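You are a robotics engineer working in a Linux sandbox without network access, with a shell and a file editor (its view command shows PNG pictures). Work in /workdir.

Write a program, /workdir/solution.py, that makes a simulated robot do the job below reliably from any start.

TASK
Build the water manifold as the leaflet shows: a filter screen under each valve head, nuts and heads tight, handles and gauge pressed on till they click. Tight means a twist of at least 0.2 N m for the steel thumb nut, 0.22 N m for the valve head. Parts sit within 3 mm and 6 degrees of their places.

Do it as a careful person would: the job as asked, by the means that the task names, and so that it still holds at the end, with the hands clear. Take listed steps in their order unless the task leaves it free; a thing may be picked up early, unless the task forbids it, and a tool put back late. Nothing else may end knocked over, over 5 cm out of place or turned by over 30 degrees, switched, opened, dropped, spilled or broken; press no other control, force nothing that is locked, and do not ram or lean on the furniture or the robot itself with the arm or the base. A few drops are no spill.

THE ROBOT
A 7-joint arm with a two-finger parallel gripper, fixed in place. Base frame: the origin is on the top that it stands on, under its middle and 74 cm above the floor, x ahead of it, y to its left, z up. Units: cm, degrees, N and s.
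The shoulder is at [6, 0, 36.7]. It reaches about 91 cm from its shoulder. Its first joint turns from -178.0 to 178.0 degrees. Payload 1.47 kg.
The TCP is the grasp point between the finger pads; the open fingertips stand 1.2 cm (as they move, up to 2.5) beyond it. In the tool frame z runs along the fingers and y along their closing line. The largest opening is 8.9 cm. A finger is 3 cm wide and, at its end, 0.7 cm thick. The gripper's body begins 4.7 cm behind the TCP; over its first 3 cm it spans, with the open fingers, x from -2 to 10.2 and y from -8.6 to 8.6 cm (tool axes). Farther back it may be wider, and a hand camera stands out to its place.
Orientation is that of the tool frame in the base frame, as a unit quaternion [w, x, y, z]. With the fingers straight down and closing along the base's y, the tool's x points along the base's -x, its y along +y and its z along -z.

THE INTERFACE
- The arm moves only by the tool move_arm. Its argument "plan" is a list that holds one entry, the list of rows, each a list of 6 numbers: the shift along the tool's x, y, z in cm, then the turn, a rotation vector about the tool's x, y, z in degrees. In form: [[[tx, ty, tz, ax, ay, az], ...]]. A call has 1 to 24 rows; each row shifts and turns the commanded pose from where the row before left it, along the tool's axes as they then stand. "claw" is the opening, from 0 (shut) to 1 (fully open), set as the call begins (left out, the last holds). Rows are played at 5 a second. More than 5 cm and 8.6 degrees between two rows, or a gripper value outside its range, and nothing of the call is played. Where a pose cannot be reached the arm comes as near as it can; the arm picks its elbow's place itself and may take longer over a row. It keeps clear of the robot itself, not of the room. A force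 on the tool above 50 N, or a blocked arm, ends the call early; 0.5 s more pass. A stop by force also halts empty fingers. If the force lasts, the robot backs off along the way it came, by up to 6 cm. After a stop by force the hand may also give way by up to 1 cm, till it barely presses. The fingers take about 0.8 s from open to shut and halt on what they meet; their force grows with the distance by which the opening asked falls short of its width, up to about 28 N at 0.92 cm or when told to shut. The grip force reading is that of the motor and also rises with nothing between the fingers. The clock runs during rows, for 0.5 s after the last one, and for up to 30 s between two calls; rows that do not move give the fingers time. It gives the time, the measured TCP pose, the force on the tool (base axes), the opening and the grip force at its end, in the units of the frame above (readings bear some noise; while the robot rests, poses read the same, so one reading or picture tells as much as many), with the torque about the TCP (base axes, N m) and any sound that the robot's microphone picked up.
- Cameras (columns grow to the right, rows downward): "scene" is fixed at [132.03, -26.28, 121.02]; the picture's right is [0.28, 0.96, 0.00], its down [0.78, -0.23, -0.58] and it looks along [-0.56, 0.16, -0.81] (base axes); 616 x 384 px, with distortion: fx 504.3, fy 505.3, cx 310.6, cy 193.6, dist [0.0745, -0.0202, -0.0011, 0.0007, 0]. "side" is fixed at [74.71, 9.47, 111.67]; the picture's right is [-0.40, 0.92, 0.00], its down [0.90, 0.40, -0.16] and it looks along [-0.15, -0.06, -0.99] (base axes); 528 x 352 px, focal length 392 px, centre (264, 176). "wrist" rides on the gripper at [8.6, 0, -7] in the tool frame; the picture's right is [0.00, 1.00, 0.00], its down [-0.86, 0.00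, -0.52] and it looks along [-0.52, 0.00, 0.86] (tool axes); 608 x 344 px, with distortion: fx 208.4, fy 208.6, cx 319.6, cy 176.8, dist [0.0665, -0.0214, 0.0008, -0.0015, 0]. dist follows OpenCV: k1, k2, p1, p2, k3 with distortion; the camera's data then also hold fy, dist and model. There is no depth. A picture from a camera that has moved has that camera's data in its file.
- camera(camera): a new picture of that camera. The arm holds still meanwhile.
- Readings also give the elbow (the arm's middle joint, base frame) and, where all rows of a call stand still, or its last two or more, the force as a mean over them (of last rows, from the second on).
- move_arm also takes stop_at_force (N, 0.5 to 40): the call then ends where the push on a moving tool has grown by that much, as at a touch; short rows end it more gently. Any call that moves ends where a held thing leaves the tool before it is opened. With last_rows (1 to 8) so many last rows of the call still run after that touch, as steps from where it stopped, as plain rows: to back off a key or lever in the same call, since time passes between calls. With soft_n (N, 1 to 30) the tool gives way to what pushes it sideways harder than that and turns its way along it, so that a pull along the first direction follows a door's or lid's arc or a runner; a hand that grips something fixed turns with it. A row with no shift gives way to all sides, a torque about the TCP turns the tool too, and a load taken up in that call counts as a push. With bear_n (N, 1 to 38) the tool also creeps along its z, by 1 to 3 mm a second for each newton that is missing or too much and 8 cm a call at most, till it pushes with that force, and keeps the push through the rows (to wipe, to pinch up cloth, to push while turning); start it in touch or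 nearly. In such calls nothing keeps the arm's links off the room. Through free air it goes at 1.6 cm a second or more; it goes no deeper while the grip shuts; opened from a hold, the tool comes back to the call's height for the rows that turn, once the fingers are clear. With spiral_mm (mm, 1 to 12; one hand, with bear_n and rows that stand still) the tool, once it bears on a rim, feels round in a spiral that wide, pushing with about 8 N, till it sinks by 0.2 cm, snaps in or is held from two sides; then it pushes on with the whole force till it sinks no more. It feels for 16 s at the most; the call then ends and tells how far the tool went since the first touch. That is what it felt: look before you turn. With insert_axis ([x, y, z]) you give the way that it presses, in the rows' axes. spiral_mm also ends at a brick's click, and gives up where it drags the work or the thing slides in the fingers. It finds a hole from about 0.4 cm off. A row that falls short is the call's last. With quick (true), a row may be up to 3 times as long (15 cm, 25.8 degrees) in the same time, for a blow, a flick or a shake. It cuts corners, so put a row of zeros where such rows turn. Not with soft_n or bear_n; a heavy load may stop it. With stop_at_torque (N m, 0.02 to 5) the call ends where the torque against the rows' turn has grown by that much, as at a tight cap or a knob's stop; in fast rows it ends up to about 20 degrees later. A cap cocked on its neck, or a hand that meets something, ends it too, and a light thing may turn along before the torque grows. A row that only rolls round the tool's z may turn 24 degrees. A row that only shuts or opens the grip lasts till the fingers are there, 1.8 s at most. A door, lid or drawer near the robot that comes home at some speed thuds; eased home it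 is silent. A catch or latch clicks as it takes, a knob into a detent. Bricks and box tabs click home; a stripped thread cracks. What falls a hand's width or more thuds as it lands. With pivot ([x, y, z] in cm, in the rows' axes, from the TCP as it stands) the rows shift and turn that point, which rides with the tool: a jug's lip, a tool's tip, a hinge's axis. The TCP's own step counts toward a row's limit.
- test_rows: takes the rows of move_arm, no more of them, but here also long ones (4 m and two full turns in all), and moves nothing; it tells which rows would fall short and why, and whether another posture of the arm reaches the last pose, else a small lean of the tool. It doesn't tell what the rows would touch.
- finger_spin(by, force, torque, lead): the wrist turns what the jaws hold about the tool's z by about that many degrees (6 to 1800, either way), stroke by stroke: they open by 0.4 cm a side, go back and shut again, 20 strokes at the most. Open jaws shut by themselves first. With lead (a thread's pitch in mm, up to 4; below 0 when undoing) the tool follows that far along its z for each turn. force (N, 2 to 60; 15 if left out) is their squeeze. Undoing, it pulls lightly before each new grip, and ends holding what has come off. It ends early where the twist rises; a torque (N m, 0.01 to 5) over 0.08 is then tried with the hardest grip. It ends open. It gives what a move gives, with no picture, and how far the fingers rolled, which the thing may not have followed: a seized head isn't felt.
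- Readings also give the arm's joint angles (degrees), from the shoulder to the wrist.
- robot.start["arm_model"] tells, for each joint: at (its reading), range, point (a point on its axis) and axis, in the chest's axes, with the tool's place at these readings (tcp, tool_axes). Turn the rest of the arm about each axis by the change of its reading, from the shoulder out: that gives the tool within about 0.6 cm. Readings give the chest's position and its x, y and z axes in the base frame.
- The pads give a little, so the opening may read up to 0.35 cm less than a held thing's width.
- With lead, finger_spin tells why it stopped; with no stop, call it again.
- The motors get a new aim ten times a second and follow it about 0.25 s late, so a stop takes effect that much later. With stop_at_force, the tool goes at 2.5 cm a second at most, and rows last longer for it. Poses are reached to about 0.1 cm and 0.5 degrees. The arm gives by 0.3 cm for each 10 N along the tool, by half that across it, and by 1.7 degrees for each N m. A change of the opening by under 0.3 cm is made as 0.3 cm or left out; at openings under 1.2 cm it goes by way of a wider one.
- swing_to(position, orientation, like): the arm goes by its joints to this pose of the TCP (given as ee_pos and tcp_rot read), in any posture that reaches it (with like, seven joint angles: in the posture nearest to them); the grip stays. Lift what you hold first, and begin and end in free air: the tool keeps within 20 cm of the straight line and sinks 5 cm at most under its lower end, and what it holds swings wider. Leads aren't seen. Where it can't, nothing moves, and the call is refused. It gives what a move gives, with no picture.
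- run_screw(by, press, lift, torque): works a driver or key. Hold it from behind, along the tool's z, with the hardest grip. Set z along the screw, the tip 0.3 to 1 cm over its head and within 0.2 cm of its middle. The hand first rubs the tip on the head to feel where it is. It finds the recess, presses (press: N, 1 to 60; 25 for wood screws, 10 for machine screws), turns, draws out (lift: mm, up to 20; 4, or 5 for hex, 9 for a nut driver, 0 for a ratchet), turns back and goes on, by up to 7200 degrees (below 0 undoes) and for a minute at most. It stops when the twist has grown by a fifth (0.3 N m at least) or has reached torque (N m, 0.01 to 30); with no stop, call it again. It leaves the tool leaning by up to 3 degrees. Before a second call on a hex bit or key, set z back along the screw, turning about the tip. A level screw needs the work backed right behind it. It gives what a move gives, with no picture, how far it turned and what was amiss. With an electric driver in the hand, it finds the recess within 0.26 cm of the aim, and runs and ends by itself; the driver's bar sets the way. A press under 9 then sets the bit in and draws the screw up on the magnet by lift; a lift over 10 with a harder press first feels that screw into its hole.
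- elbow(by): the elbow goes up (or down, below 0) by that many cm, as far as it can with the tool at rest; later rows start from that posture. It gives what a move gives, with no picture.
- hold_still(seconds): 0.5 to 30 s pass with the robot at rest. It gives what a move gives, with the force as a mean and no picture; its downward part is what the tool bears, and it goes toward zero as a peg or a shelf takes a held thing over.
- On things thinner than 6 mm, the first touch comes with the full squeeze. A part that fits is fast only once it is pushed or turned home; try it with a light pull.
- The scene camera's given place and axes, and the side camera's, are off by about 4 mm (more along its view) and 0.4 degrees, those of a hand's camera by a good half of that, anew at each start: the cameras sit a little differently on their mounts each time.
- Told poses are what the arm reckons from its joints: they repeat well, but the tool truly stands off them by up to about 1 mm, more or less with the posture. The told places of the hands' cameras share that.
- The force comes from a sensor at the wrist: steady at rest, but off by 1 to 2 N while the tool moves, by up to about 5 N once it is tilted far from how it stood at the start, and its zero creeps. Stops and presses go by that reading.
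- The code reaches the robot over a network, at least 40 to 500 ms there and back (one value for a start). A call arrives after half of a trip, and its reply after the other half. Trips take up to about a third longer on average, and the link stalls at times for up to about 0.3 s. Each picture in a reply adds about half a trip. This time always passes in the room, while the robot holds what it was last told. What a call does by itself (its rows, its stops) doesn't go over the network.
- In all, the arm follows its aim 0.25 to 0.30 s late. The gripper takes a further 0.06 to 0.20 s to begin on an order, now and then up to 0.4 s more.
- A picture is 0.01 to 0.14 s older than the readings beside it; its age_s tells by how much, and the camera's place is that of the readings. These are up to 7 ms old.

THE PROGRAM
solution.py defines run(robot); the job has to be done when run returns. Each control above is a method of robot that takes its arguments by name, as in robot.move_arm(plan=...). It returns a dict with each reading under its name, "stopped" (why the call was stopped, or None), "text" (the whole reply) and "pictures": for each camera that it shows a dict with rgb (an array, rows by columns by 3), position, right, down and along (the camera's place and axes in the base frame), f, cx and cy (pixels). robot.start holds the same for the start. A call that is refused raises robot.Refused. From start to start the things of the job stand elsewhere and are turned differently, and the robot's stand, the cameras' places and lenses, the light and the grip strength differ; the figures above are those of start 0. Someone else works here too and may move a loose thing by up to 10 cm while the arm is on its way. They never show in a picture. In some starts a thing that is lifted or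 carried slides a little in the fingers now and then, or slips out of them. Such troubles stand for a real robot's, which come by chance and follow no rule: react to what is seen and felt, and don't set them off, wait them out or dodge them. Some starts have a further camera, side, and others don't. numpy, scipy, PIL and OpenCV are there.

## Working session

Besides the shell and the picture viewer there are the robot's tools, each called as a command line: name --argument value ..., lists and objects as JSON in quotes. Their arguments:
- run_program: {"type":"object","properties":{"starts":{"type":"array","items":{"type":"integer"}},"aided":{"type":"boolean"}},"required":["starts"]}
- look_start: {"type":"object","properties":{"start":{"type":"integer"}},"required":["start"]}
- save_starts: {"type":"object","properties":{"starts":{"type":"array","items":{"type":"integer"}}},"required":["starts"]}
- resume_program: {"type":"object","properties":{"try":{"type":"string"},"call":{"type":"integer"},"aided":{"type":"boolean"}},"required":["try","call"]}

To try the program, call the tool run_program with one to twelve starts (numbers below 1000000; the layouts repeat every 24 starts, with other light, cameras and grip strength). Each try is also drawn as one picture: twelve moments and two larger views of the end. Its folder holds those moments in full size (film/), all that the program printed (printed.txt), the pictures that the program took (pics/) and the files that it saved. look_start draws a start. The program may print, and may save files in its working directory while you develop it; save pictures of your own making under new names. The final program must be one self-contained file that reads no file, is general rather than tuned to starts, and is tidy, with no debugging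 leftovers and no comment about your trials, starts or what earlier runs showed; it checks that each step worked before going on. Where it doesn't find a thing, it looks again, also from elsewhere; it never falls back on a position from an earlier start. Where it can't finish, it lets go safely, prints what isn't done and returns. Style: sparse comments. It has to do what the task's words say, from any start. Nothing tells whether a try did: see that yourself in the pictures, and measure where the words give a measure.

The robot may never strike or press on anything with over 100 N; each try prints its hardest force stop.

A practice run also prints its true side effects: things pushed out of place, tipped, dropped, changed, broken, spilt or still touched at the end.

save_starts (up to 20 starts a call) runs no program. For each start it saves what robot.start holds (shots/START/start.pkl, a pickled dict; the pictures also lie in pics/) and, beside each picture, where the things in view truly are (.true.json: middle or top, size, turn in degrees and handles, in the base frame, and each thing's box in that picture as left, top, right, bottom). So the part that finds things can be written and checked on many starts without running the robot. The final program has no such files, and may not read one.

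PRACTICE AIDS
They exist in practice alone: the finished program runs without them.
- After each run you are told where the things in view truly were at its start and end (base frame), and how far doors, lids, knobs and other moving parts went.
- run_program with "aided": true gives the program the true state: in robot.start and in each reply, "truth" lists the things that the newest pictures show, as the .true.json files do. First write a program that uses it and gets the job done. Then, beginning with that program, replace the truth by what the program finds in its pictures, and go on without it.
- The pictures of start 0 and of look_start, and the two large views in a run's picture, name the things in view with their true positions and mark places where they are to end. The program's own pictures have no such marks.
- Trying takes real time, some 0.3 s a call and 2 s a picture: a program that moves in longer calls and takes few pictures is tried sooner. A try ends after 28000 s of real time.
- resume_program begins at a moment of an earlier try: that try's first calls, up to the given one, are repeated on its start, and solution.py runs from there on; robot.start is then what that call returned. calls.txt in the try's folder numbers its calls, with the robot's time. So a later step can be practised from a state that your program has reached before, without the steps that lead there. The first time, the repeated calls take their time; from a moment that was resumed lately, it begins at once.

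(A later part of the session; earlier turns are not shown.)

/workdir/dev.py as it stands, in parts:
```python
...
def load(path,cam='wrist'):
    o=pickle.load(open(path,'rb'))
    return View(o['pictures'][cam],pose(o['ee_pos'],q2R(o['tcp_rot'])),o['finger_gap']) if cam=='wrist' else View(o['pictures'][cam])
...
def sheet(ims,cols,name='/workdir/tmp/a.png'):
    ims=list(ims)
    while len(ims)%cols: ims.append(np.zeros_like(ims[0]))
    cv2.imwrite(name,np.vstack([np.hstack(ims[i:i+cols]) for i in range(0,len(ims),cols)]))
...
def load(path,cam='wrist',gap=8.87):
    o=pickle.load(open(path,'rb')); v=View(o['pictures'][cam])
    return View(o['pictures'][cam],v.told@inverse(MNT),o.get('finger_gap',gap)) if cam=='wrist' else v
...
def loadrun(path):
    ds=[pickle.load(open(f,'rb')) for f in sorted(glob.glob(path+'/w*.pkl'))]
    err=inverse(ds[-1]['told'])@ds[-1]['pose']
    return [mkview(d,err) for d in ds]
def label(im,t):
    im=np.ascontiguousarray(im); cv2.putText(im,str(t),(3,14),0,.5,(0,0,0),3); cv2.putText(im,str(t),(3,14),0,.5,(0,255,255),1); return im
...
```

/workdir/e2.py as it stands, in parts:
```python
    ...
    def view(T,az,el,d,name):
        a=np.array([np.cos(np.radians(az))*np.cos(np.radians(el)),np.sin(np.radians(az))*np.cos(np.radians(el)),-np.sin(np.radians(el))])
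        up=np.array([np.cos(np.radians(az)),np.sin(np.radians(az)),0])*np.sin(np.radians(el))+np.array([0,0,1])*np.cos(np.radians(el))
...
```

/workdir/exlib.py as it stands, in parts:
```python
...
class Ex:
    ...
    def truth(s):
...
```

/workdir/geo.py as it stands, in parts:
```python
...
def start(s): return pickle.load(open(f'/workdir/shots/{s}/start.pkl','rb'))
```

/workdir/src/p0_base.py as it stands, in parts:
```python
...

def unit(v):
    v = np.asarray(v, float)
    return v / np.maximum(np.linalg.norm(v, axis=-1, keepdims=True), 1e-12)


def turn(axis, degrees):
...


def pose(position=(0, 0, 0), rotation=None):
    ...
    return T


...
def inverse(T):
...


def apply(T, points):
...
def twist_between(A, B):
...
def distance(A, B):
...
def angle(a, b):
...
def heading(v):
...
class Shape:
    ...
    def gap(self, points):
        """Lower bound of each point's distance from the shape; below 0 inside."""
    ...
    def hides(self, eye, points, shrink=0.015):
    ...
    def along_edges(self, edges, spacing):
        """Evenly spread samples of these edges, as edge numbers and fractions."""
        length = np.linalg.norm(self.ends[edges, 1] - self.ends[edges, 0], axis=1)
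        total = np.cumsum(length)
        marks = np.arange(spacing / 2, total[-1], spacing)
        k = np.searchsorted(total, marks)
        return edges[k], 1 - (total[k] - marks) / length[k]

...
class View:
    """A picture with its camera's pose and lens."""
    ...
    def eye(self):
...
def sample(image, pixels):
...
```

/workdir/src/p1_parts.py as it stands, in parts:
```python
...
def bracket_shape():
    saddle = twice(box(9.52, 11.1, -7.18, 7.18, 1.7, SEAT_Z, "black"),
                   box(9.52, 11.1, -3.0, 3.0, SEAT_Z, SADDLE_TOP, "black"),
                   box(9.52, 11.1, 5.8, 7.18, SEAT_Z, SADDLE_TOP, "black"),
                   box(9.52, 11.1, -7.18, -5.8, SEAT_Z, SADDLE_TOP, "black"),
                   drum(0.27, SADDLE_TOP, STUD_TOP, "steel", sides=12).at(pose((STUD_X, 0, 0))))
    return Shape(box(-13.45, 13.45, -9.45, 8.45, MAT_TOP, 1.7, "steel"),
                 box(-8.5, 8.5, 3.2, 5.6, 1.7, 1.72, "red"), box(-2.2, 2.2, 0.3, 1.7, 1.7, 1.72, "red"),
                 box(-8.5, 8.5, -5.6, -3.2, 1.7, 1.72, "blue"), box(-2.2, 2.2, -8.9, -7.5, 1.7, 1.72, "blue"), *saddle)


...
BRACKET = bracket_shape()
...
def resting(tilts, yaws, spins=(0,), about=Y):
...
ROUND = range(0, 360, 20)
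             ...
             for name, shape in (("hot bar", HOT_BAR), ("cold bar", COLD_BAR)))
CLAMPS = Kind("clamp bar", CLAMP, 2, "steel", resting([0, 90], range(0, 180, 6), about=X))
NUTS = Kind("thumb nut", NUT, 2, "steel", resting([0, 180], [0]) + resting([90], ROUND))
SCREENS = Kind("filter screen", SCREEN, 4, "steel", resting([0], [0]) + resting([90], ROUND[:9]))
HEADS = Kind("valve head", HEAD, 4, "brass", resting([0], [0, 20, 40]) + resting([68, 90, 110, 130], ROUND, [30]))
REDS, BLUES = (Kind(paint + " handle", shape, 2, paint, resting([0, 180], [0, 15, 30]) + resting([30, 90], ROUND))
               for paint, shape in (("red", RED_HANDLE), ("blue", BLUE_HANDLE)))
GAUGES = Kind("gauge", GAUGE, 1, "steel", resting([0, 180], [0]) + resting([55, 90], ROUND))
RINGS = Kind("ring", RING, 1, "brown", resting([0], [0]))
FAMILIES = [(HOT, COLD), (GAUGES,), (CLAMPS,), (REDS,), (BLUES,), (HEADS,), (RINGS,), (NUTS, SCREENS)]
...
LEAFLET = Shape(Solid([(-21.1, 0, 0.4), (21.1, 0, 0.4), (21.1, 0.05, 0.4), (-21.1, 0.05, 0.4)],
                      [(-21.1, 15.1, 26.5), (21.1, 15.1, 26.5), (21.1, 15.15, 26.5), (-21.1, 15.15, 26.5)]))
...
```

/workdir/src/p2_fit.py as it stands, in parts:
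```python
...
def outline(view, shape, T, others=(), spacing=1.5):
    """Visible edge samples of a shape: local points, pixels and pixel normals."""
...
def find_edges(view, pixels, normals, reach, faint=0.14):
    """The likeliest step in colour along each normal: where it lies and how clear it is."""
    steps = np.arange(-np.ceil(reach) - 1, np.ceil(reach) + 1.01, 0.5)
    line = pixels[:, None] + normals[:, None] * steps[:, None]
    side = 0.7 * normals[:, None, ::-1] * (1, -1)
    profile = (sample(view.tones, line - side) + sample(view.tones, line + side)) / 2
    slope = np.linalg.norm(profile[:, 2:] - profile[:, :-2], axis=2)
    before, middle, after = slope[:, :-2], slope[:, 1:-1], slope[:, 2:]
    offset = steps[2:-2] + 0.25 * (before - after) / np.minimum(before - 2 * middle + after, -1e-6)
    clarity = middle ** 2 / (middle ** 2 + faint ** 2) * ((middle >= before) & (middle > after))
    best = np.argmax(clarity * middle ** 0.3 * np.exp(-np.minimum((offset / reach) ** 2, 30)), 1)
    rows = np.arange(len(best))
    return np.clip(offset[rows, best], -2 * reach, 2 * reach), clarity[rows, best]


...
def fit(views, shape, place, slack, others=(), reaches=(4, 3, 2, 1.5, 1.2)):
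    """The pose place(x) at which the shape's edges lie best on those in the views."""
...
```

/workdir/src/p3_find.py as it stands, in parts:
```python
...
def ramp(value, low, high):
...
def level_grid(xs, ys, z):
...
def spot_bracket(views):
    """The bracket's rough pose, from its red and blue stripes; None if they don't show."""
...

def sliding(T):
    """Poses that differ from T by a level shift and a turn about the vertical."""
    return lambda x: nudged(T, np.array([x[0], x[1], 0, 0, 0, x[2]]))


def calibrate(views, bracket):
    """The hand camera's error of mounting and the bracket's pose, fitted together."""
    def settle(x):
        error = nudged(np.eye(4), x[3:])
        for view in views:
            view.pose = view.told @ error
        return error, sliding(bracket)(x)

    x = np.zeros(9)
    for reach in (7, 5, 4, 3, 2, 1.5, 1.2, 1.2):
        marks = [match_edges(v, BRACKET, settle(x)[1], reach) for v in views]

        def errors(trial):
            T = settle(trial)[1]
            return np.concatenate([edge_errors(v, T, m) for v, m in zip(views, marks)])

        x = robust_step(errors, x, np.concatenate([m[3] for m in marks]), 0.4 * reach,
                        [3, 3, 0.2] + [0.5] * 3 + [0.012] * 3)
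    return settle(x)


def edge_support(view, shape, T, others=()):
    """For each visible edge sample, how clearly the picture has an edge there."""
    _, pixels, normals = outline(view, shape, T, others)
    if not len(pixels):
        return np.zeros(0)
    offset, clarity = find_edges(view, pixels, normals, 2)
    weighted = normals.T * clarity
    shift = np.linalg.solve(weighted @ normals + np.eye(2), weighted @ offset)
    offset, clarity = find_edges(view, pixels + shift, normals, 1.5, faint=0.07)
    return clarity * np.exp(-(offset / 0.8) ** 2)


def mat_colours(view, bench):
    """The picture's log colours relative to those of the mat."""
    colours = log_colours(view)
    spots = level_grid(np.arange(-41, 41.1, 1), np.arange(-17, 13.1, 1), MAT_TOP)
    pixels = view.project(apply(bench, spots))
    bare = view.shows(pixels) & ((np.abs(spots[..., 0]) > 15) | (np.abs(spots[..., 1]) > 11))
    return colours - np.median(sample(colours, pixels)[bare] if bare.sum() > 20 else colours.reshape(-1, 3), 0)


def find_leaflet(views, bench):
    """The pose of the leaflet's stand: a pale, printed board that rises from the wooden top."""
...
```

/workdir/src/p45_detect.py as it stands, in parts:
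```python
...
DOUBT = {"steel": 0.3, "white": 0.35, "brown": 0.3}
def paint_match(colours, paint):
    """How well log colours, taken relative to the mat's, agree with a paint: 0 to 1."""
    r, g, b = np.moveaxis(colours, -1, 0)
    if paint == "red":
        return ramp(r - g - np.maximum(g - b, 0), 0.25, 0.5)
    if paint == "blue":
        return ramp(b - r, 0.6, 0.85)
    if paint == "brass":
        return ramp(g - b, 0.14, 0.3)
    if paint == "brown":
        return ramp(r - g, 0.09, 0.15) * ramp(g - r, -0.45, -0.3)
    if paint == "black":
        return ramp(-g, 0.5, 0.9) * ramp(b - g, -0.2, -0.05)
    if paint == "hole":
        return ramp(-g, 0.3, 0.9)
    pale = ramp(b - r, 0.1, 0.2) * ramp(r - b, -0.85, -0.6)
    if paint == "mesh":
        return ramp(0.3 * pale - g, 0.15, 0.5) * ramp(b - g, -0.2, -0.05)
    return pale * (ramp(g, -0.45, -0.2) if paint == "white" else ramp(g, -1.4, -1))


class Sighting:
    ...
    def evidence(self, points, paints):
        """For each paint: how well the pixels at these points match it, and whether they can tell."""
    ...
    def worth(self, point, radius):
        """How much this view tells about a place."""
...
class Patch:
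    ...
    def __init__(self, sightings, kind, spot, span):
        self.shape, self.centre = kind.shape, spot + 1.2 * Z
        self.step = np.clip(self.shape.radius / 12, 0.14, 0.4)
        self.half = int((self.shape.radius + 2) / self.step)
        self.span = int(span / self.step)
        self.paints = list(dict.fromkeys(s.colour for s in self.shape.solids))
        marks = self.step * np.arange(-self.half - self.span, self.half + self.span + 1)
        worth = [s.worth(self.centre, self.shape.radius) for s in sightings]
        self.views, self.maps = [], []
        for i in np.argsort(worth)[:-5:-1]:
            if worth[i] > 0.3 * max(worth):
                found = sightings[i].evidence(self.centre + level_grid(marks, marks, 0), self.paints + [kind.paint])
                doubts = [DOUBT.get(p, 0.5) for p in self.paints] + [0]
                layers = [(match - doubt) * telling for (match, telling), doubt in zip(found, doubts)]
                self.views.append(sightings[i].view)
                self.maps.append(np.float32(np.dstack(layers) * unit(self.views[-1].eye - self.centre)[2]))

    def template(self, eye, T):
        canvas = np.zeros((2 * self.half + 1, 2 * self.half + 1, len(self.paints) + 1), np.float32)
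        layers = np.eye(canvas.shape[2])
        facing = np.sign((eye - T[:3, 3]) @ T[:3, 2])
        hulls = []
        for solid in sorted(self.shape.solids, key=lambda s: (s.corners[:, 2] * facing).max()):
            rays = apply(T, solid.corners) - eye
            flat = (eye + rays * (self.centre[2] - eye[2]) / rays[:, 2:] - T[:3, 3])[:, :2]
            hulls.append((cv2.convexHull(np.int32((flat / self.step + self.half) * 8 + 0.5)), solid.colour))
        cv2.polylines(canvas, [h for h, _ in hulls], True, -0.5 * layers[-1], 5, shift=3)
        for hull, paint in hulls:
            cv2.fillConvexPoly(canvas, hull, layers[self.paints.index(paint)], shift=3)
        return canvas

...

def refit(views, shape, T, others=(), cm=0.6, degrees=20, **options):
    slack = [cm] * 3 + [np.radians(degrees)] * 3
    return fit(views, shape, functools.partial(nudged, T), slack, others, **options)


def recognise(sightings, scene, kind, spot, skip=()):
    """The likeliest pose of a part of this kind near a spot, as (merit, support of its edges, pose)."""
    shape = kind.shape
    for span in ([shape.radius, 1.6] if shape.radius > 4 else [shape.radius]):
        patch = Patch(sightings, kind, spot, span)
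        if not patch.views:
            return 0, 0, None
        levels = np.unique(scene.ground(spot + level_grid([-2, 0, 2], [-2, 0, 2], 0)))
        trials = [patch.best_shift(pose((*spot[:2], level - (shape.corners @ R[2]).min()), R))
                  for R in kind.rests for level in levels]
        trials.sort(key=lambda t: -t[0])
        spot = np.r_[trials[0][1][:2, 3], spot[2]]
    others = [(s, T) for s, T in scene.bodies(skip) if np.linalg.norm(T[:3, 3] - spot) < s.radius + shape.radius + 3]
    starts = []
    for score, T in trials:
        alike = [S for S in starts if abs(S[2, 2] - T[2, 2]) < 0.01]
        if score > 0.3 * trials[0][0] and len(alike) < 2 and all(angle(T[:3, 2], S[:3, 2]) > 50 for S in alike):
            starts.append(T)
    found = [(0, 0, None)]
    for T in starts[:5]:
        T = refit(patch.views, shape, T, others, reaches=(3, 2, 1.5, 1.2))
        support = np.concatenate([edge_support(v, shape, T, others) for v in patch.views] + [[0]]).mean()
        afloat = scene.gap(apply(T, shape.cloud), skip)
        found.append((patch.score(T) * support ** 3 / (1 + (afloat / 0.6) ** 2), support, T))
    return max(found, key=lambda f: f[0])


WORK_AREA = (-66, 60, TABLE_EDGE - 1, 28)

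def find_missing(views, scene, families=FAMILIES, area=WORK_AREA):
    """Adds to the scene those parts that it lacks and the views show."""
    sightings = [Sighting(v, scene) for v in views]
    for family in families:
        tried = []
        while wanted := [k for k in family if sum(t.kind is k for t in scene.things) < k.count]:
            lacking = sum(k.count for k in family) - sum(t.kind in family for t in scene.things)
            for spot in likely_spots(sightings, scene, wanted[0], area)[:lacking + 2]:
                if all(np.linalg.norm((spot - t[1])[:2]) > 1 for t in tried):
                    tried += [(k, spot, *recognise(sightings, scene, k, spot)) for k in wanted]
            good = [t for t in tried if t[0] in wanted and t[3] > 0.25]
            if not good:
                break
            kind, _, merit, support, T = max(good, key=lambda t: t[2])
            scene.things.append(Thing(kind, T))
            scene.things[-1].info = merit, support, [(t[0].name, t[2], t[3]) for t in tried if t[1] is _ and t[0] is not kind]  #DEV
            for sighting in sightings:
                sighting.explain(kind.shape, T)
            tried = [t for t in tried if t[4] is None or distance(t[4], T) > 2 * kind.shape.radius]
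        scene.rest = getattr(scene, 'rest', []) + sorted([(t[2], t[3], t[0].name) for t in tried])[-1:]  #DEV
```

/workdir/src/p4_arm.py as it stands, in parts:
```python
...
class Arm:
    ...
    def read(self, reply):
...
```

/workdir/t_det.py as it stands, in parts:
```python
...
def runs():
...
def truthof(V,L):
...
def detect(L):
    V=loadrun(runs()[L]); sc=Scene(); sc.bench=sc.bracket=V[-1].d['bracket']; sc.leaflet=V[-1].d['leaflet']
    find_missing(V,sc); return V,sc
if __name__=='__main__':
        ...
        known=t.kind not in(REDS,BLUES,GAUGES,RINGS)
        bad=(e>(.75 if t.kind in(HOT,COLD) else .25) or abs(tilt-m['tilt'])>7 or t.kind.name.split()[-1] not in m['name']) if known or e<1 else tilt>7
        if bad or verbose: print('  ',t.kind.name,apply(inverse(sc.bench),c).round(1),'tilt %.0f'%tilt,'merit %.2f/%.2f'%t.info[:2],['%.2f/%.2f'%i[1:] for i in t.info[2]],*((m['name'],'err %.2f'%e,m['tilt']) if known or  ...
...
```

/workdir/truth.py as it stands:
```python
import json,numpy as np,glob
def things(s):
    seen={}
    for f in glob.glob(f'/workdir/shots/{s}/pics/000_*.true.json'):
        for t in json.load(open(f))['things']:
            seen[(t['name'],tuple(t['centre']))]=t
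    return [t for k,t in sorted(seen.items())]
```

View /workdir/tmp/a.png

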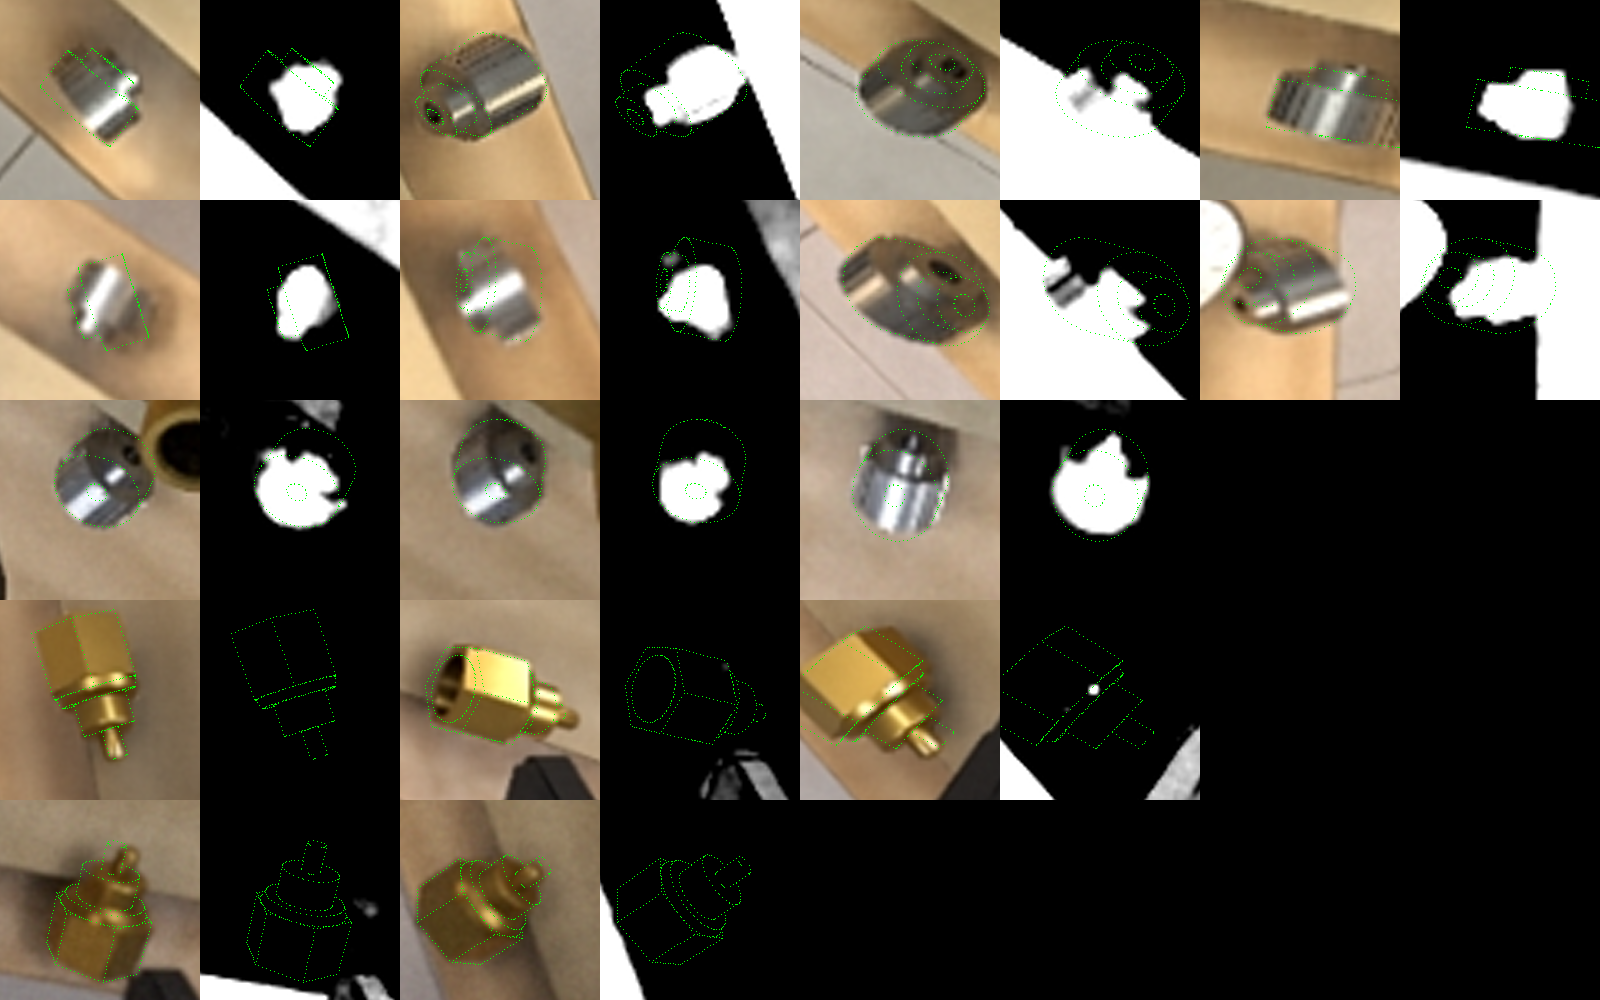

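```bash
cd /workdir && python - <<'E'
p='src/p2_fit.py'; s=open(p).read()
s=s.replace("""    profile = (sample(view.tones, line - side) + sample(view.tones, line + side)) / 2
    slope = np.linalg.norm(profile[:, 2:] - profile[:, :-2], axis=2)
""","""    left, right = sample(view.tones, line - side), sample(view.tones, line + side)
    slope = length((left + right)[:, 2:] - (left + right)[:, :-2]) / 2
    askew = length(left - right)[:, 2:-2]
""")
s=s.replace("(middle ** 2 + faint ** 2)","(middle ** 2 + faint ** 2 + 2 * askew ** 2)")
open(p,'w').write(s)
p='src/p0_base.py'; s=open(p).read()
s=s.replace("""def unit(v):
    v = np.asarray(v, float)
    return v / np.maximum(np.linalg.norm(v, axis=-1, keepdims=True), 1e-12)
""","""def length(v):
    return np.sqrt(np.einsum("...i,...i", v, v))


def unit(v):
    v = np.asarray(v, float)
    return v / np.maximum(length(v), 1e-12)[..., None]
""")
s=s.replace("""        length = np.linalg.norm(self.ends[edges, 1] - self.ends[edges, 0], axis=1)
        total = np.cumsum(length)""","""        lengths = length(self.ends[edges, 1] - self.ends[edges, 0])
        total = np.cumsum(lengths)""").replace("/ length[k]","/ lengths[k]")
open(p,'w').write(s)
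p='src/p1_parts.py'; s=open(p).read()
s=s.replace("resting([68, 90, 110, 130], ROUND, [30])","resting([65, 90, 110, 130], ROUND, [30])")
open(p,'w').write(s)
p='src/p45_detect.py'; s=open(p).read()
s=s.replace("""            cv2.fillConvexPoly(canvas, hull, layers[self.paints.index(paint)], shift=3)""","""            cv2.fillConvexPoly(canvas, hull, layers[self.paints.index(paint)] * (1 + 3 * (paint == "hole")), shift=3)""")
a=s.index("    starts = []\n"); b=s.index("WORK_AREA")
s=s[:a]+'''
    def settled(T):
        T = fit(patch.views, shape, sliding(T), [0.6, 0.6, 0.4], others, reaches=(3, 2))
        T = refit(patch.views, shape, T, others, reaches=(2.5, 1.5, 1.2))
        support = np.concatenate([edge_support(v, shape, T, others) for v in patch.views] + [[0]]).mean()
        afloat = scene.gap(apply(T, shape.cloud), skip)
        return patch.score(T) * support ** 3 / (1 + (afloat / 0.6) ** 2), support, T

    best, begun = (0, 0, None), []
    for score, T in trials:
        alike = [S for S in begun if abs(S[2, 2] - T[2, 2]) < 0.01]
        if score <= 0.3 * trials[0][0] or len(begun) >= (5 if best[1] > SURE else 12):
            break
        if len(alike) < (2 if best[1] > SURE else 8) and all(angle(T[:3, 2], S[:3, 2]) > 30 for S in alike):
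            begun.append(T)
            best = max(best, settled(T), key=lambda f: f[0])
    for axis, degrees in ((Z, 25), (X, 18), (X, -18), (Y, 18), (Y, -18), (Z, -20)):
        if LIKELY < best[1] < SURE and shape.radius < 4:
            best = max(best, settled(best[2] @ pose(rotation=turn(axis, degrees))), key=lambda f: f[0])
    return best


'''+s[b:]
s=s.replace("DOUBT = ","LIKELY, SURE = 0.2, 0.5  # shares of an outline that lie on edges in the pictures\nDOUBT = ").replace("t[3] > 0.25]","t[3] > LIKELY]")
s=s.replace('''    return pale * (ramp(g, -0.45, -0.2) if paint == "white" else ramp(g, -1.4, -1))''','''    if paint == "steel":
        return np.maximum(pale, 0.6 * ramp(-g, 0.2, 0.7) * ramp(b - g, -0.2, -0.05)) * ramp(g, -1.6, -1.2)
    return pale * (ramp(g, -0.45, -0.2) if paint == "white" else ramp(g, -1.4, -1))''')
open(p,'w').write(s)
p='src/p1_parts.py'; s=open(p).read()
for k in ('CLAMP, 2','NUT, 2','SCREEN, 4','GAUGE, 1'): s=s.replace(k+', "steel"',k+', "pale"')
open(p,'w').write(s)
p='t_det.py'; s=open(p).read()
s=s.replace("""    find_missing(V,sc)""","""    if '008' in runs()[L]:
        err,B=calibrate(V[:4],sc.bench); sc.bench=sc.bracket=B
        for v in V: v.pose=v.told@err
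    find_missing(V,sc)""").replace("else .25) or abs(tilt-m['tilt'])>7","else .4) or abs(tilt-m['tilt'])>12")
open(p,'w').write(s)
E
cat > t2.sh <<'E'
(python $1 "range(0,24,2)" $2 > tmp/o1.txt 2>&1 & python $1 "range(1,24,2)" $2 > tmp/o2.txt 2>&1; wait); cat tmp/o1.txt tmp/o2.txt
E
sh t2.sh t_det.py
```

```text
layout 0 20 34s 
   hot bar [-30.2  10.1   2.9] tilt 1 merit 0.20/0.33 ['0.13/0.25'] hot water bar err 0.81 0 BAD
   thumb nut [ -4.8 -18.2   1.9] tilt 8 merit 0.04/0.34 ['0.00/0.00'] steel thumb nut err 0.43 0 BAD
   filter screen [-32.7  28.7   1.1] tilt 13 merit 0.02/0.33 [] hot water bar err 19.50 0 BAD
layout 2 16 34s 
layout 4 20 31s 
   clamp bar [-38.5 -12.1   2.2] tilt 84 merit 2.39/0.65 [] clamp bar err 0.29 0 BAD
layout 6 19 28s blue  0.06/0.54 thumb 0.05/0.36
layout 8 20 29s 
   blue handle [43.3  3.1  1.2] tilt 22 merit 0.50/0.54 [] BAD
layout 10 20 31s 
layout 12 20 34s 
layout 14 20 29s 
layout 16 20 31s 
layout 18 20 31s 
layout 20 20 31s 
layout 22 20 34s 
layout 1 20 30s 
   clamp bar [-42.4 -14.6   1.3] tilt 7 merit 0.48/0.51 [] clamp bar err 0.61 10 BAD
layout 3 20 31s 
   hot bar [-29.3   9.9   3.1] tilt 1 merit 2.31/0.52 [] hot water bar err 0.76 0 BAD
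   clamp bar [-34.1  -5.8   1.9] tilt 16 merit 0.64/0.45 [] clamp bar err 0.32 0 BAD
   valve head [38.6  2.9  2.5] tilt 91 merit 1.27/0.63 [] valve head err 0.44 90 BAD
layout 5 20 29s 
layout 7 20 32s 
layout 9 20 32s clamp 0.33/0.40
   clamp bar [-22.5  -3.    2. ] tilt 75 merit 1.82/0.60 [] clamp bar err 0.11 0 BAD
layout 11 18 37s clamp 0.19/0.37
layout 13 20 32s 
   clamp bar [-34.   -5.9   1.9] tilt 80 merit 0.96/0.49 [] clamp bar err 0.04 0 BAD
layout 15 20 30s 
layout 17 20 31s 
layout 19 19 30s red h 0.08/0.45 valve 0.05/0.31
layout 21 20 32s 
layout 23 20 35s 
   cold bar [-42.7   0.1   3.3] tilt 2 merit 0.25/0.26 ['0.07/0.22'] cold water bar err 0.77 5 BAD
   gauge [ 10.5 -13.4   2.6] tilt 57 merit 0.62/0.55 [] BAD
```

```bash
cd /workdir && cat > v_all.py <<'E'
from t_det import *
K={k.name:k for f in FAMILIES for k in f}
ims=[]
for L,idx in eval(sys.argv[1]):
    V=loadrun(runs()[L]); d=pickle.load(open(f'tmp/det{L}.pkl','rb'))
    for i in idx:
        v=V[i]; im=v.rgb[:,:,::-1].copy()
        for s,T in [(K[n].shape,T) for n,T,_ in d['things']]+[(LEAFLET,d['leaflet'])]:
            for u in outline(v,s,T,spacing=3)[1].round().astype(int): im[u[1],u[0]]=(0,255,0)
        ims.append(label(im,(L,i)))
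if os.path.exists('tmp/a.png'): os.remove('tmp/a.png')
sheet(ims,3)
E
python v_all.py "[(6,[11,12]),(19,[11,12]),(11,[4,5]),(4,[10]),(9,[12]),(13,[10])]"; python - <<'E'
from t_det import *
import truth
d=pickle.load(open(f'tmp/det11.pkl','rb'))
print([(apply(inverse(d['bench']),t['centre']).round(1),t['tilt']) for t in truth.things(11) if 'screen' in t['name']], len(d['things']),[n for n,_,_ in d['things']])
E
```

```text
[(array([44.3, -8.6,  1.3]), 0), (array([30.5, -9.1,  2.5]), 0), (array([20.7, -8.6,  2.5]), 0), (array([ 33.4, -21. ,   0.7]), 90)] 18 ['hot bar', 'cold bar', 'gauge', 'clamp bar', 'clamp bar', 'red handle', 'red handle', 'blue handle', 'blue handle', 'valve head', 'valve head', 'valve head', 'valve head', 'ring', 'thumb nut', 'thumb nut', 'filter screen', 'filter screen']
```

View /workdir/tmp/a.png

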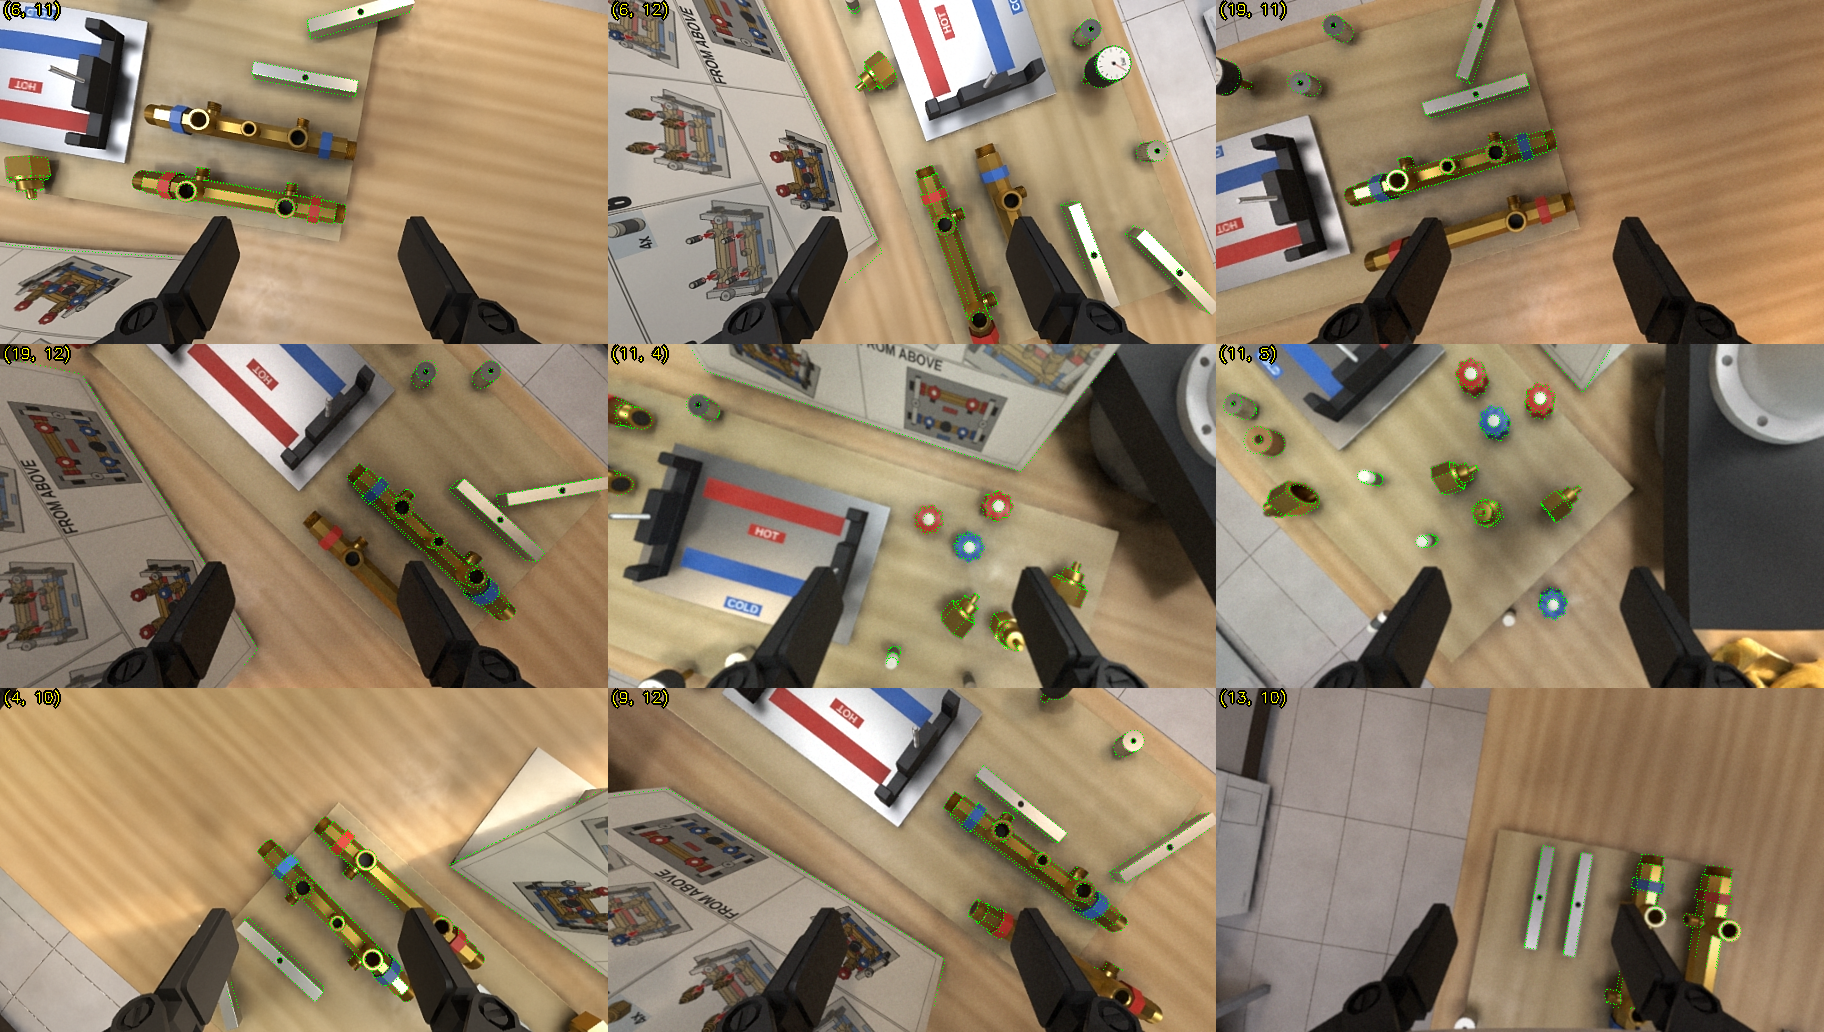

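```bash
cd /workdir && cat > t_cal.py <<'E'
from t_det import *
for L,r in sorted(runs().items()):
    V=loadrun(r); B=V[-1].d['bracket']; e=twist_between(np.eye(4),inverse(V[0].told)@V[0].pose)
    t=[t for t in truthof(V,L) if 'bracket' in t['name']][0]
    print(L,e[:3].round(2),np.degrees(e[3:]).round(2),(apply(B,(0,-.5,0))-t['centre'])[:2].round(2),[round(float(edge_support(v,BRACKET,B).mean()),2) for v in V[:4]])
E
python t_cal.py; python v_all.py "[(0,[0,1,2,3,4,12])]"
```

```text
0 [0.66 0.9  0.35] [ 2.07 -0.86 -0.77] [-0.6   0.52] [0.55, 0.36, 0.3, 0.33]
1 [ 0.04  0.05 -0.02] [-0.02 -0.2  -0.08] [ 0.03 -0.01] [0.61, 0.58, 0.62, 0.59]
2 [-0.14  0.19 -0.24] [-0.09  0.35  0.23] [ 0.06 -0.02] [0.61, 0.66, 0.65, 0.66]
3 [ 0.43 -0.16 -0.08] [-0.25 -0.74 -0.55] [-0.13 -0.18] [0.73, 0.43, 0.54, 0.65]
4 [ 0.09 -0.27  0.1 ] [-0.06  0.02  0.07] [-0.01  0.03] [0.73, 0.68, 0.69, 0.68]
5 [ 0.02  0.01 -0.3 ] [-0.01 -0.12 -0.08] [0.03 0.12] [0.64, 0.63, 0.63, 0.67]
6 [ 0.06 -0.09 -0.02] [ 0.05 -0.06  0.11] [-0.05 -0.08] [0.71, 0.7, 0.71, 0.72]
7 [0.18 0.05 0.08] [0.14 0.04 0.11] [-0.01 -0.01] [0.69, 0.65, 0.69, 0.6]
8 [-0.17 -0.04 -0.58] [-0.12  0.02  0.03] [-0.01  0.  ] [0.69, 0.67, 0.65, 0.62]
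9 [ 0.02 -0.1   0.36] [ 0.05 -0.17 -0.17] [-0.21 -1.5 ] [0.41, 0.41, 0.42, 0.38]
10 [-0.09  0.05  0.22] [-0.29  0.05  0.07] [ 0.02 -0.  ] [0.66, 0.63, 0.63, 0.62]
11 [-0.05 -0.29  0.69] [-0.18  0.14  0.11] [ 1.01 -1.19] [0.34, 0.33, 0.37, 0.35]
12 [ 0.01  0.07 -0.01] [ 0.06  0.01 -0.  ] [-0.09 -0.  ] [0.73, 0.67, 0.66, 0.66]
13 [ 0.07 -0.25 -0.4 ] [-0.38  0.06 -0.17] [-0.09  0.04] [0.58, 0.58, 0.56, 0.54]
14 [0.1  0.02 0.24] [0.03 0.11 0.12] [ 0.05 -0.05] [0.7, 0.69, 0.72, 0.69]
15 [ 0.11  0.25 -0.13] [-0.06 -0.02 -0.18] [-0.01  0.07] [0.66, 0.62, 0.67, 0.66]
16 [-0.04 -0.16 -0.4 ] [0.16 0.03 0.25] [-0.02  0.06] [0.74, 0.7, 0.71, 0.68]
17 [ 0.23 -0.1  -0.36] [-0.11  0.39  0.13] [-0.05 -0.05] [0.69, 0.65, 0.68, 0.64]
18 [ 0.05 -0.14 -0.24] [-0.17  0.16  0.17] [ 0.04 -0.02] [0.66, 0.63, 0.65, 0.61]
19 [ 0.18 -0.13  0.23] [-0.14  0.19  0.05] [ 0.02 -0.04] [0.66, 0.64, 0.69, 0.66]
20 [ 0.33  0.23 -0.13] [-0.03  0.22 -0.05] [-0.02 -0.02] [0.62, 0.59, 0.62, 0.57]
21 [ 0.12 -0.03  0.09] [-0.21  0.11  0.02] [-0.06 -0.01] [0.67, 0.66, 0.67, 0.69]
22 [ 0.1  -0.11  0.22] [ 0.22  0.09 -0.21] [-0.01  0.02] [0.72, 0.71, 0.67, 0.69]
23 [-0.07  0.01  0.35] [0.35 0.15 0.16] [0.03 0.05] [0.65, 0.63, 0.65, 0.57]
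```

View /workdir/tmp/a.png

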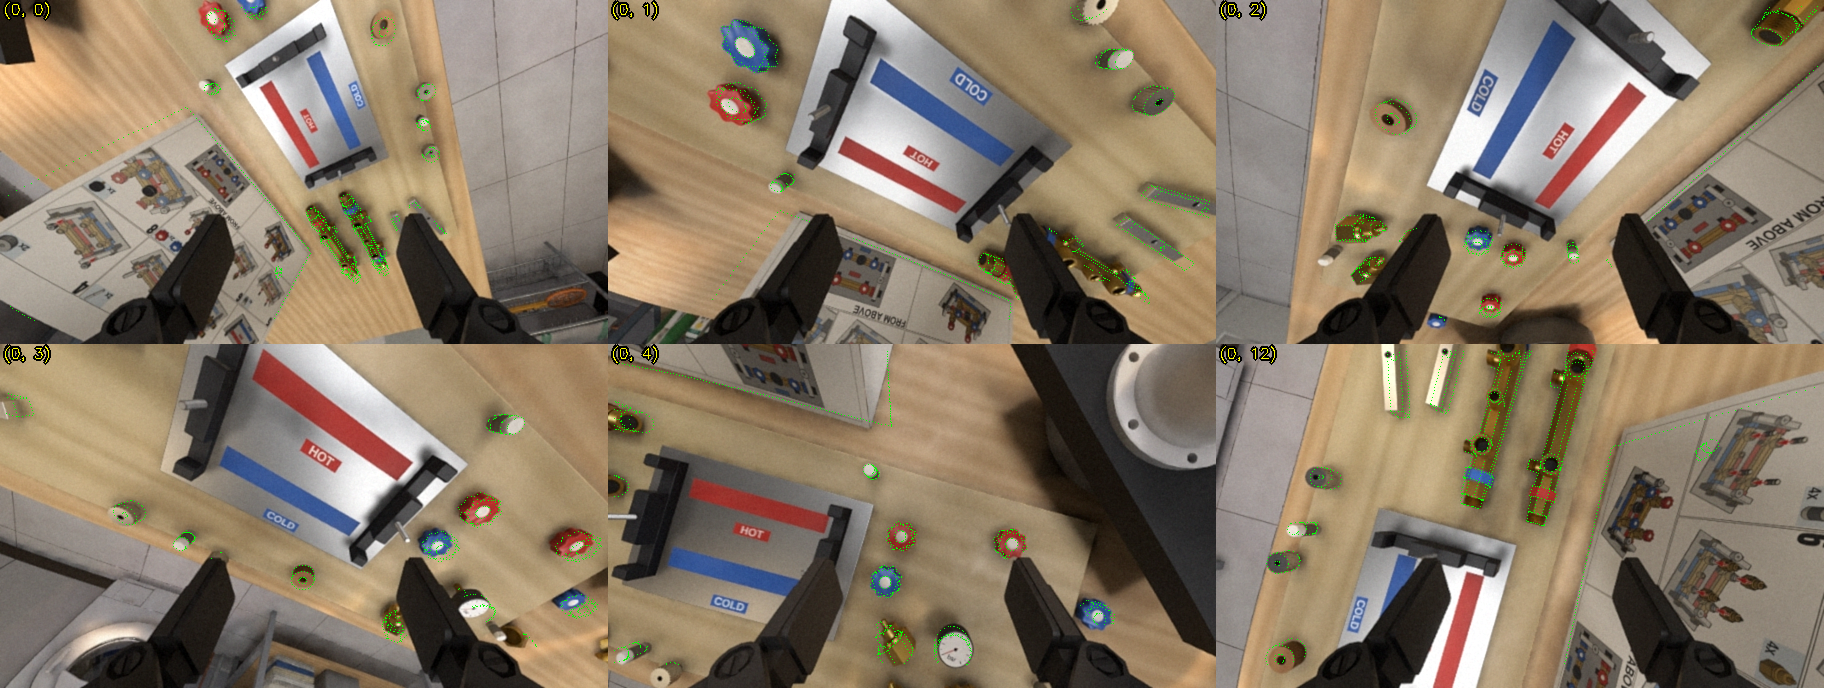

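```bash
cd /workdir && python - <<'E'
p='src/p3_find.py'; s=open(p).read()
a=s.index("def edge_support"); b=s.index("def mat_colours")
es=s[a:b]; s=s[:a]+s[b:]
a=s.index("def sliding"); b=s.index("def calibrate")
sl=s[a:b]; s=s[:a]+'''def place_bracket(views, rough):
    starts = [rough @ pose((x, y, 0)) for x in np.arange(-2.4, 2.5, 0.8) for y in (-0.4, 0.4)]
    fits = [fit(views, BRACKET, sliding(T), [3, 3, 0.2], reaches=(8, 5, 3)) for T in starts]
    return max(fits, key=lambda T: support(views, BRACKET, T))


'''+s[b:]
open(p,'w').write(s)
p='src/p2_fit.py'; s=open(p).read()
s+="\n\n"+sl+'''def refit(views, shape, T, others=(), cm=0.6, degrees=20, **options):
    slack = [cm] * 3 + [np.radians(degrees)] * 3
    return fit(views, shape, functools.partial(nudged, T), slack, others, **options)


'''+es+'''def support(views, shape, T, others=()):
    """The share of the shape's outline that lies on edges in the views."""
    return float(np.concatenate([edge_support(v, shape, T, others) for v in views] + [[0]]).mean())
'''
open(p,'w').write(s)
p='src/p45_detect.py'; s=open(p).read()
a=s.index("def refit"); b=s.index("def recognise")
s=s[:a]+'''def holes_shown(sightings, shape, T):
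    """Above 0 where the holes that should be in sight look dark, below 0 where they don't."""
    holes = np.array([s.corners.mean(0) for s in shape.solids if s.colour == "hole"]).reshape(-1, 3)
    total = 0
    for sighting in sightings if len(holes) else ():
        eye = apply(inverse(T), sighting.view.eye)
        (dark, telling), = sighting.evidence(apply(T, holes)[None], ["hole"])
        total += np.sum((dark - 0.4) * telling * ~shape.hides(eye, holes)) * ramp(abs(unit(eye)[2]), 0.3, 0.6)
    return np.clip(total / len(sightings), -0.4, 0.4)


'''+s[b:]
s=s.replace("""        self.views, self.maps = [], []
        for i in np.argsort(worth)[:-5:-1]:
            if worth[i] > 0.3 * max(worth):
                found = sightings[i].evidence(self.centre + level_grid(marks, marks, 0), self.paints + [kind.paint])
                doubts = [DOUBT.get(p, 0.5) for p in self.paints] + [0]
                layers = [(match - doubt) * telling for (match, telling), doubt in zip(found, doubts)]
                self.views.append(sightings[i].view)
                self.maps.append(np.float32(np.dstack(layers) * unit(self.views[-1].eye - self.centre)[2]))
""","""        self.sightings = [sightings[i] for i in np.argsort(worth)[:-5:-1] if worth[i] > 0.3 * max(worth)]
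        self.views, self.maps = [s.view for s in self.sightings], []
        doubts = [DOUBT.get(p, 0.5) for p in self.paints] + [0]
        for sighting in self.sightings:
            found = sighting.evidence(self.centre + level_grid(marks, marks, 0), self.paints + [kind.paint])
            layers = [(match - doubt) * telling for (match, telling), doubt in zip(found, doubts)]
            self.maps.append(np.float32(np.dstack(layers) * unit(sighting.view.eye - self.centre)[2]))
""")
a=s.index("    def settled(T):"); b=s.index("    best, begun")
s=s[:a]+'''    def rated(T, odds):
        edges = support(patch.views, shape, T, others)
        afloat = scene.gap(apply(T, shape.cloud), skip)
        odds *= np.exp(2 * holes_shown(patch.sightings, shape, T)) / (1 + (afloat / 0.6) ** 2)
        return odds * patch.score(T) * edges ** 3, edges, T

    def settled(T):
        level = fit(patch.views, shape, functools.partial(nudged, T), [0.6, 0.6, 0.2, 1e-3, 1e-3, 0.4], others,
                    reaches=(3, 2, 1.5))
        free = refit(patch.views, shape, level, others, reaches=(2.5, 1.5, 1.2))
        return max(rated(level, 1.25), rated(free, 1), key=lambda f: f[0])

'''+s[b:]
s=s.replace("""            tried = [t for t in tried if t[4] is None or distance(t[4], T) > 2 * kind.shape.radius]""","""            tried = [t for t in tried if length(t[1] - T[:3, 3]) > 3 * kind.shape.radius]""")
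s=s.replace("kind, _, merit, support, T = max","kind, _, merit, edges, T = max").replace("info = merit, support,","info = merit, edges,")
s=s.replace("[:lacking + 2]","[:lacking + (2 if family[0].shape.radius > 4 else 4)]")
open(p,'w').write(s)
p='src/p5_look.py'; s=open(p).read()
s=s.replace("calibrate(views, bracket)","calibrate(views, place_bracket(views[:2], bracket))")
open(p,'w').write(s)
p='t_det.py'; s=open(p).read()
s=s.replace("""    if '008' in runs()[L]:
        err,B=calibrate(V[:4],sc.bench); sc.bench=sc.bracket=B
        for v in V: v.pose=v.told@err
""","")
open(p,'w').write(s)
E
cat > recal.py <<'E'
from t_det import *
for L in eval(sys.argv[1]):
    r=runs()[L]; V=loadrun(r)
    f=r+'/start.pkl'; st=pickle.load(open(f if os.path.exists(f) else f'shots/{L}/start.pkl','rb'))
    fixed=[View(p) for n,p in st['pictures'].items() if n!='wrist']; B=spot_bracket(fixed)
    for v in V: v.pose=v.told
    err,B=calibrate(V[:4],place_bracket(V[:2],B)); lf=find_leaflet(fixed+V[:4],B)
    for f in glob.glob(r+'/w*.pkl'):
        d=pickle.load(open(f,'rb')); d.update(pose=d['told']@err,bench=B,bracket=B,leaflet=lf); pickle.dump(d,open(f,'wb'))
    print(L,'leaflet',apply(inverse(B),lf[:3,3])[:2].round(1),round(heading((inverse(B)@lf)[:3,0])),round(support(V,LEAFLET,lf),2),end='; ')
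E
sh t2.sh recal.py; echo; python t_cal.py | awk '{print}' | sed -n '1p;4p;10p;12p'; sh t2.sh t_det.py
```

```text
0 leaflet [-11.1  18.3] 0 0.67; 2 leaflet [20.3  3.9] -22 0.1; 4 leaflet [-4.5 19.8] 5 0.47; 6 leaflet [-4.4 21. ] 5 0.71; 8 leaflet [-13.9  19. ] -7 0.52; 10 leaflet [-4.8 22.1] 10 0.68; 12 leaflet [-12.6  27.7] -16 0.78; 14 leaflet [-7.8 19.7] -3 0.65; 16 leaflet [-3.8 17. ] 1 0.6; 18 leaflet [-8.6 20.4] -5 0.73; 20 leaflet [ 1.6 21.1] 8 0.71; 22 leaflet [-4.3 20.1] 9 0.6; 1 leaflet [-5.  21.7] -2 0.7; 3 leaflet [ 0.3 20.8] 2 0.69; 5 leaflet [-12.2  18.6] 7 0.74; 7 leaflet [ 3.8 19.9] 10 0.71; 9 leaflet [-7.8 20.5] 5 0.72; 11 leaflet [ 7.2 18.2] 0 0.7; 13 leaflet [-1.5 21.3] -7 0.56; 15 leaflet [-5.5 18.3] -2 0.6; 17 leaflet [ 4.6 21.3] 3 0.67; 19 leaflet [-3.4 22.2] -14 0.5; 21 leaflet [-3.1 19.4] -2 0.61; 23 leaflet [ 2.  20.5] -11 0.56; 
0 [ 0.24 -0.04  0.24] [-0.24  0.07 -0.05] [-0.03 -0.08] [0.67, 0.61, 0.61, 0.61]
3 [ 0.04  0.04 -0.02] [ 0.13 -0.05 -0.08] [ 0.01 -0.06] [0.75, 0.7, 0.71, 0.7]
9 [ 0.   -0.14  0.33] [-0.02 -0.11 -0.24] [-0.01  0.07] [0.69, 0.68, 0.72, 0.65]
11 [-0.04 -0.25  0.68] [-0.09  0.1   0.08] [-0.06 -0.04] [0.54, 0.52, 0.6, 0.51]
layout 0 20 34s 
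   hot bar [-29.2  10.1   3.3] tilt 0 merit 7.25/0.52 ['4.37/0.46'] hot water bar err 0.76 0 BAD
layout 2 17 41s 
   filter screen [18.5  2.4  2. ] tilt 90 merit 0.00/0.32 ['0.00/0.16'] red valve handle err 2.39 0 BAD
layout 4 20 38s 
layout 6 19 38s valve 0.10/0.24 ring 0.06/0.19
layout 8 20 33s 
   blue handle [43.3  3.1  1.2] tilt 22 merit 0.50/0.54 [] BAD
layout 10 20 40s 
   valve head [ 40.9 -17.1   1.9] tilt 90 merit 0.35/0.46 [] valve head err 0.97 90 BAD
layout 12 20 40s 
layout 14 20 36s 
layout 16 20 36s valve 0.37/0.25
layout 18 20 39s 
layout 20 20 37s 
layout 22 20 38s 
layout 1 20 36s 
   clamp bar [-42.4 -14.6   1.3] tilt 7 merit 0.51/0.51 [] clamp bar err 0.64 10 BAD
layout 3 20 32s 
layout 5 20 34s 
layout 7 20 38s 
layout 9 20 36s 
layout 11 20 38s 
   filter screen [ 32.  -20.6   1.8] tilt 82 merit 0.03/0.50 ['0.17/0.48'] filter screen err 1.19 90 BAD
layout 13 20 36s 
layout 15 20 36s 
   clamp bar [-42.4 -11.8   1.7] tilt 86 merit 0.47/0.48 [] clamp bar err 0.13 10 BAD
layout 17 20 37s 
layout 19 19 35s red h 0.09/0.41 valve 0.24/0.31 ring 0.11/0.28
layout 21 20 37s 
layout 23 20 43s 
   cold bar [-42.7   0.1   3.3] tilt 2 merit 0.61/0.27 ['0.16/0.24'] cold water bar err 0.79 5 BAD
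   gauge [ 10.5 -13.4   2.6] tilt 55 merit 0.71/0.53 [] BAD
```

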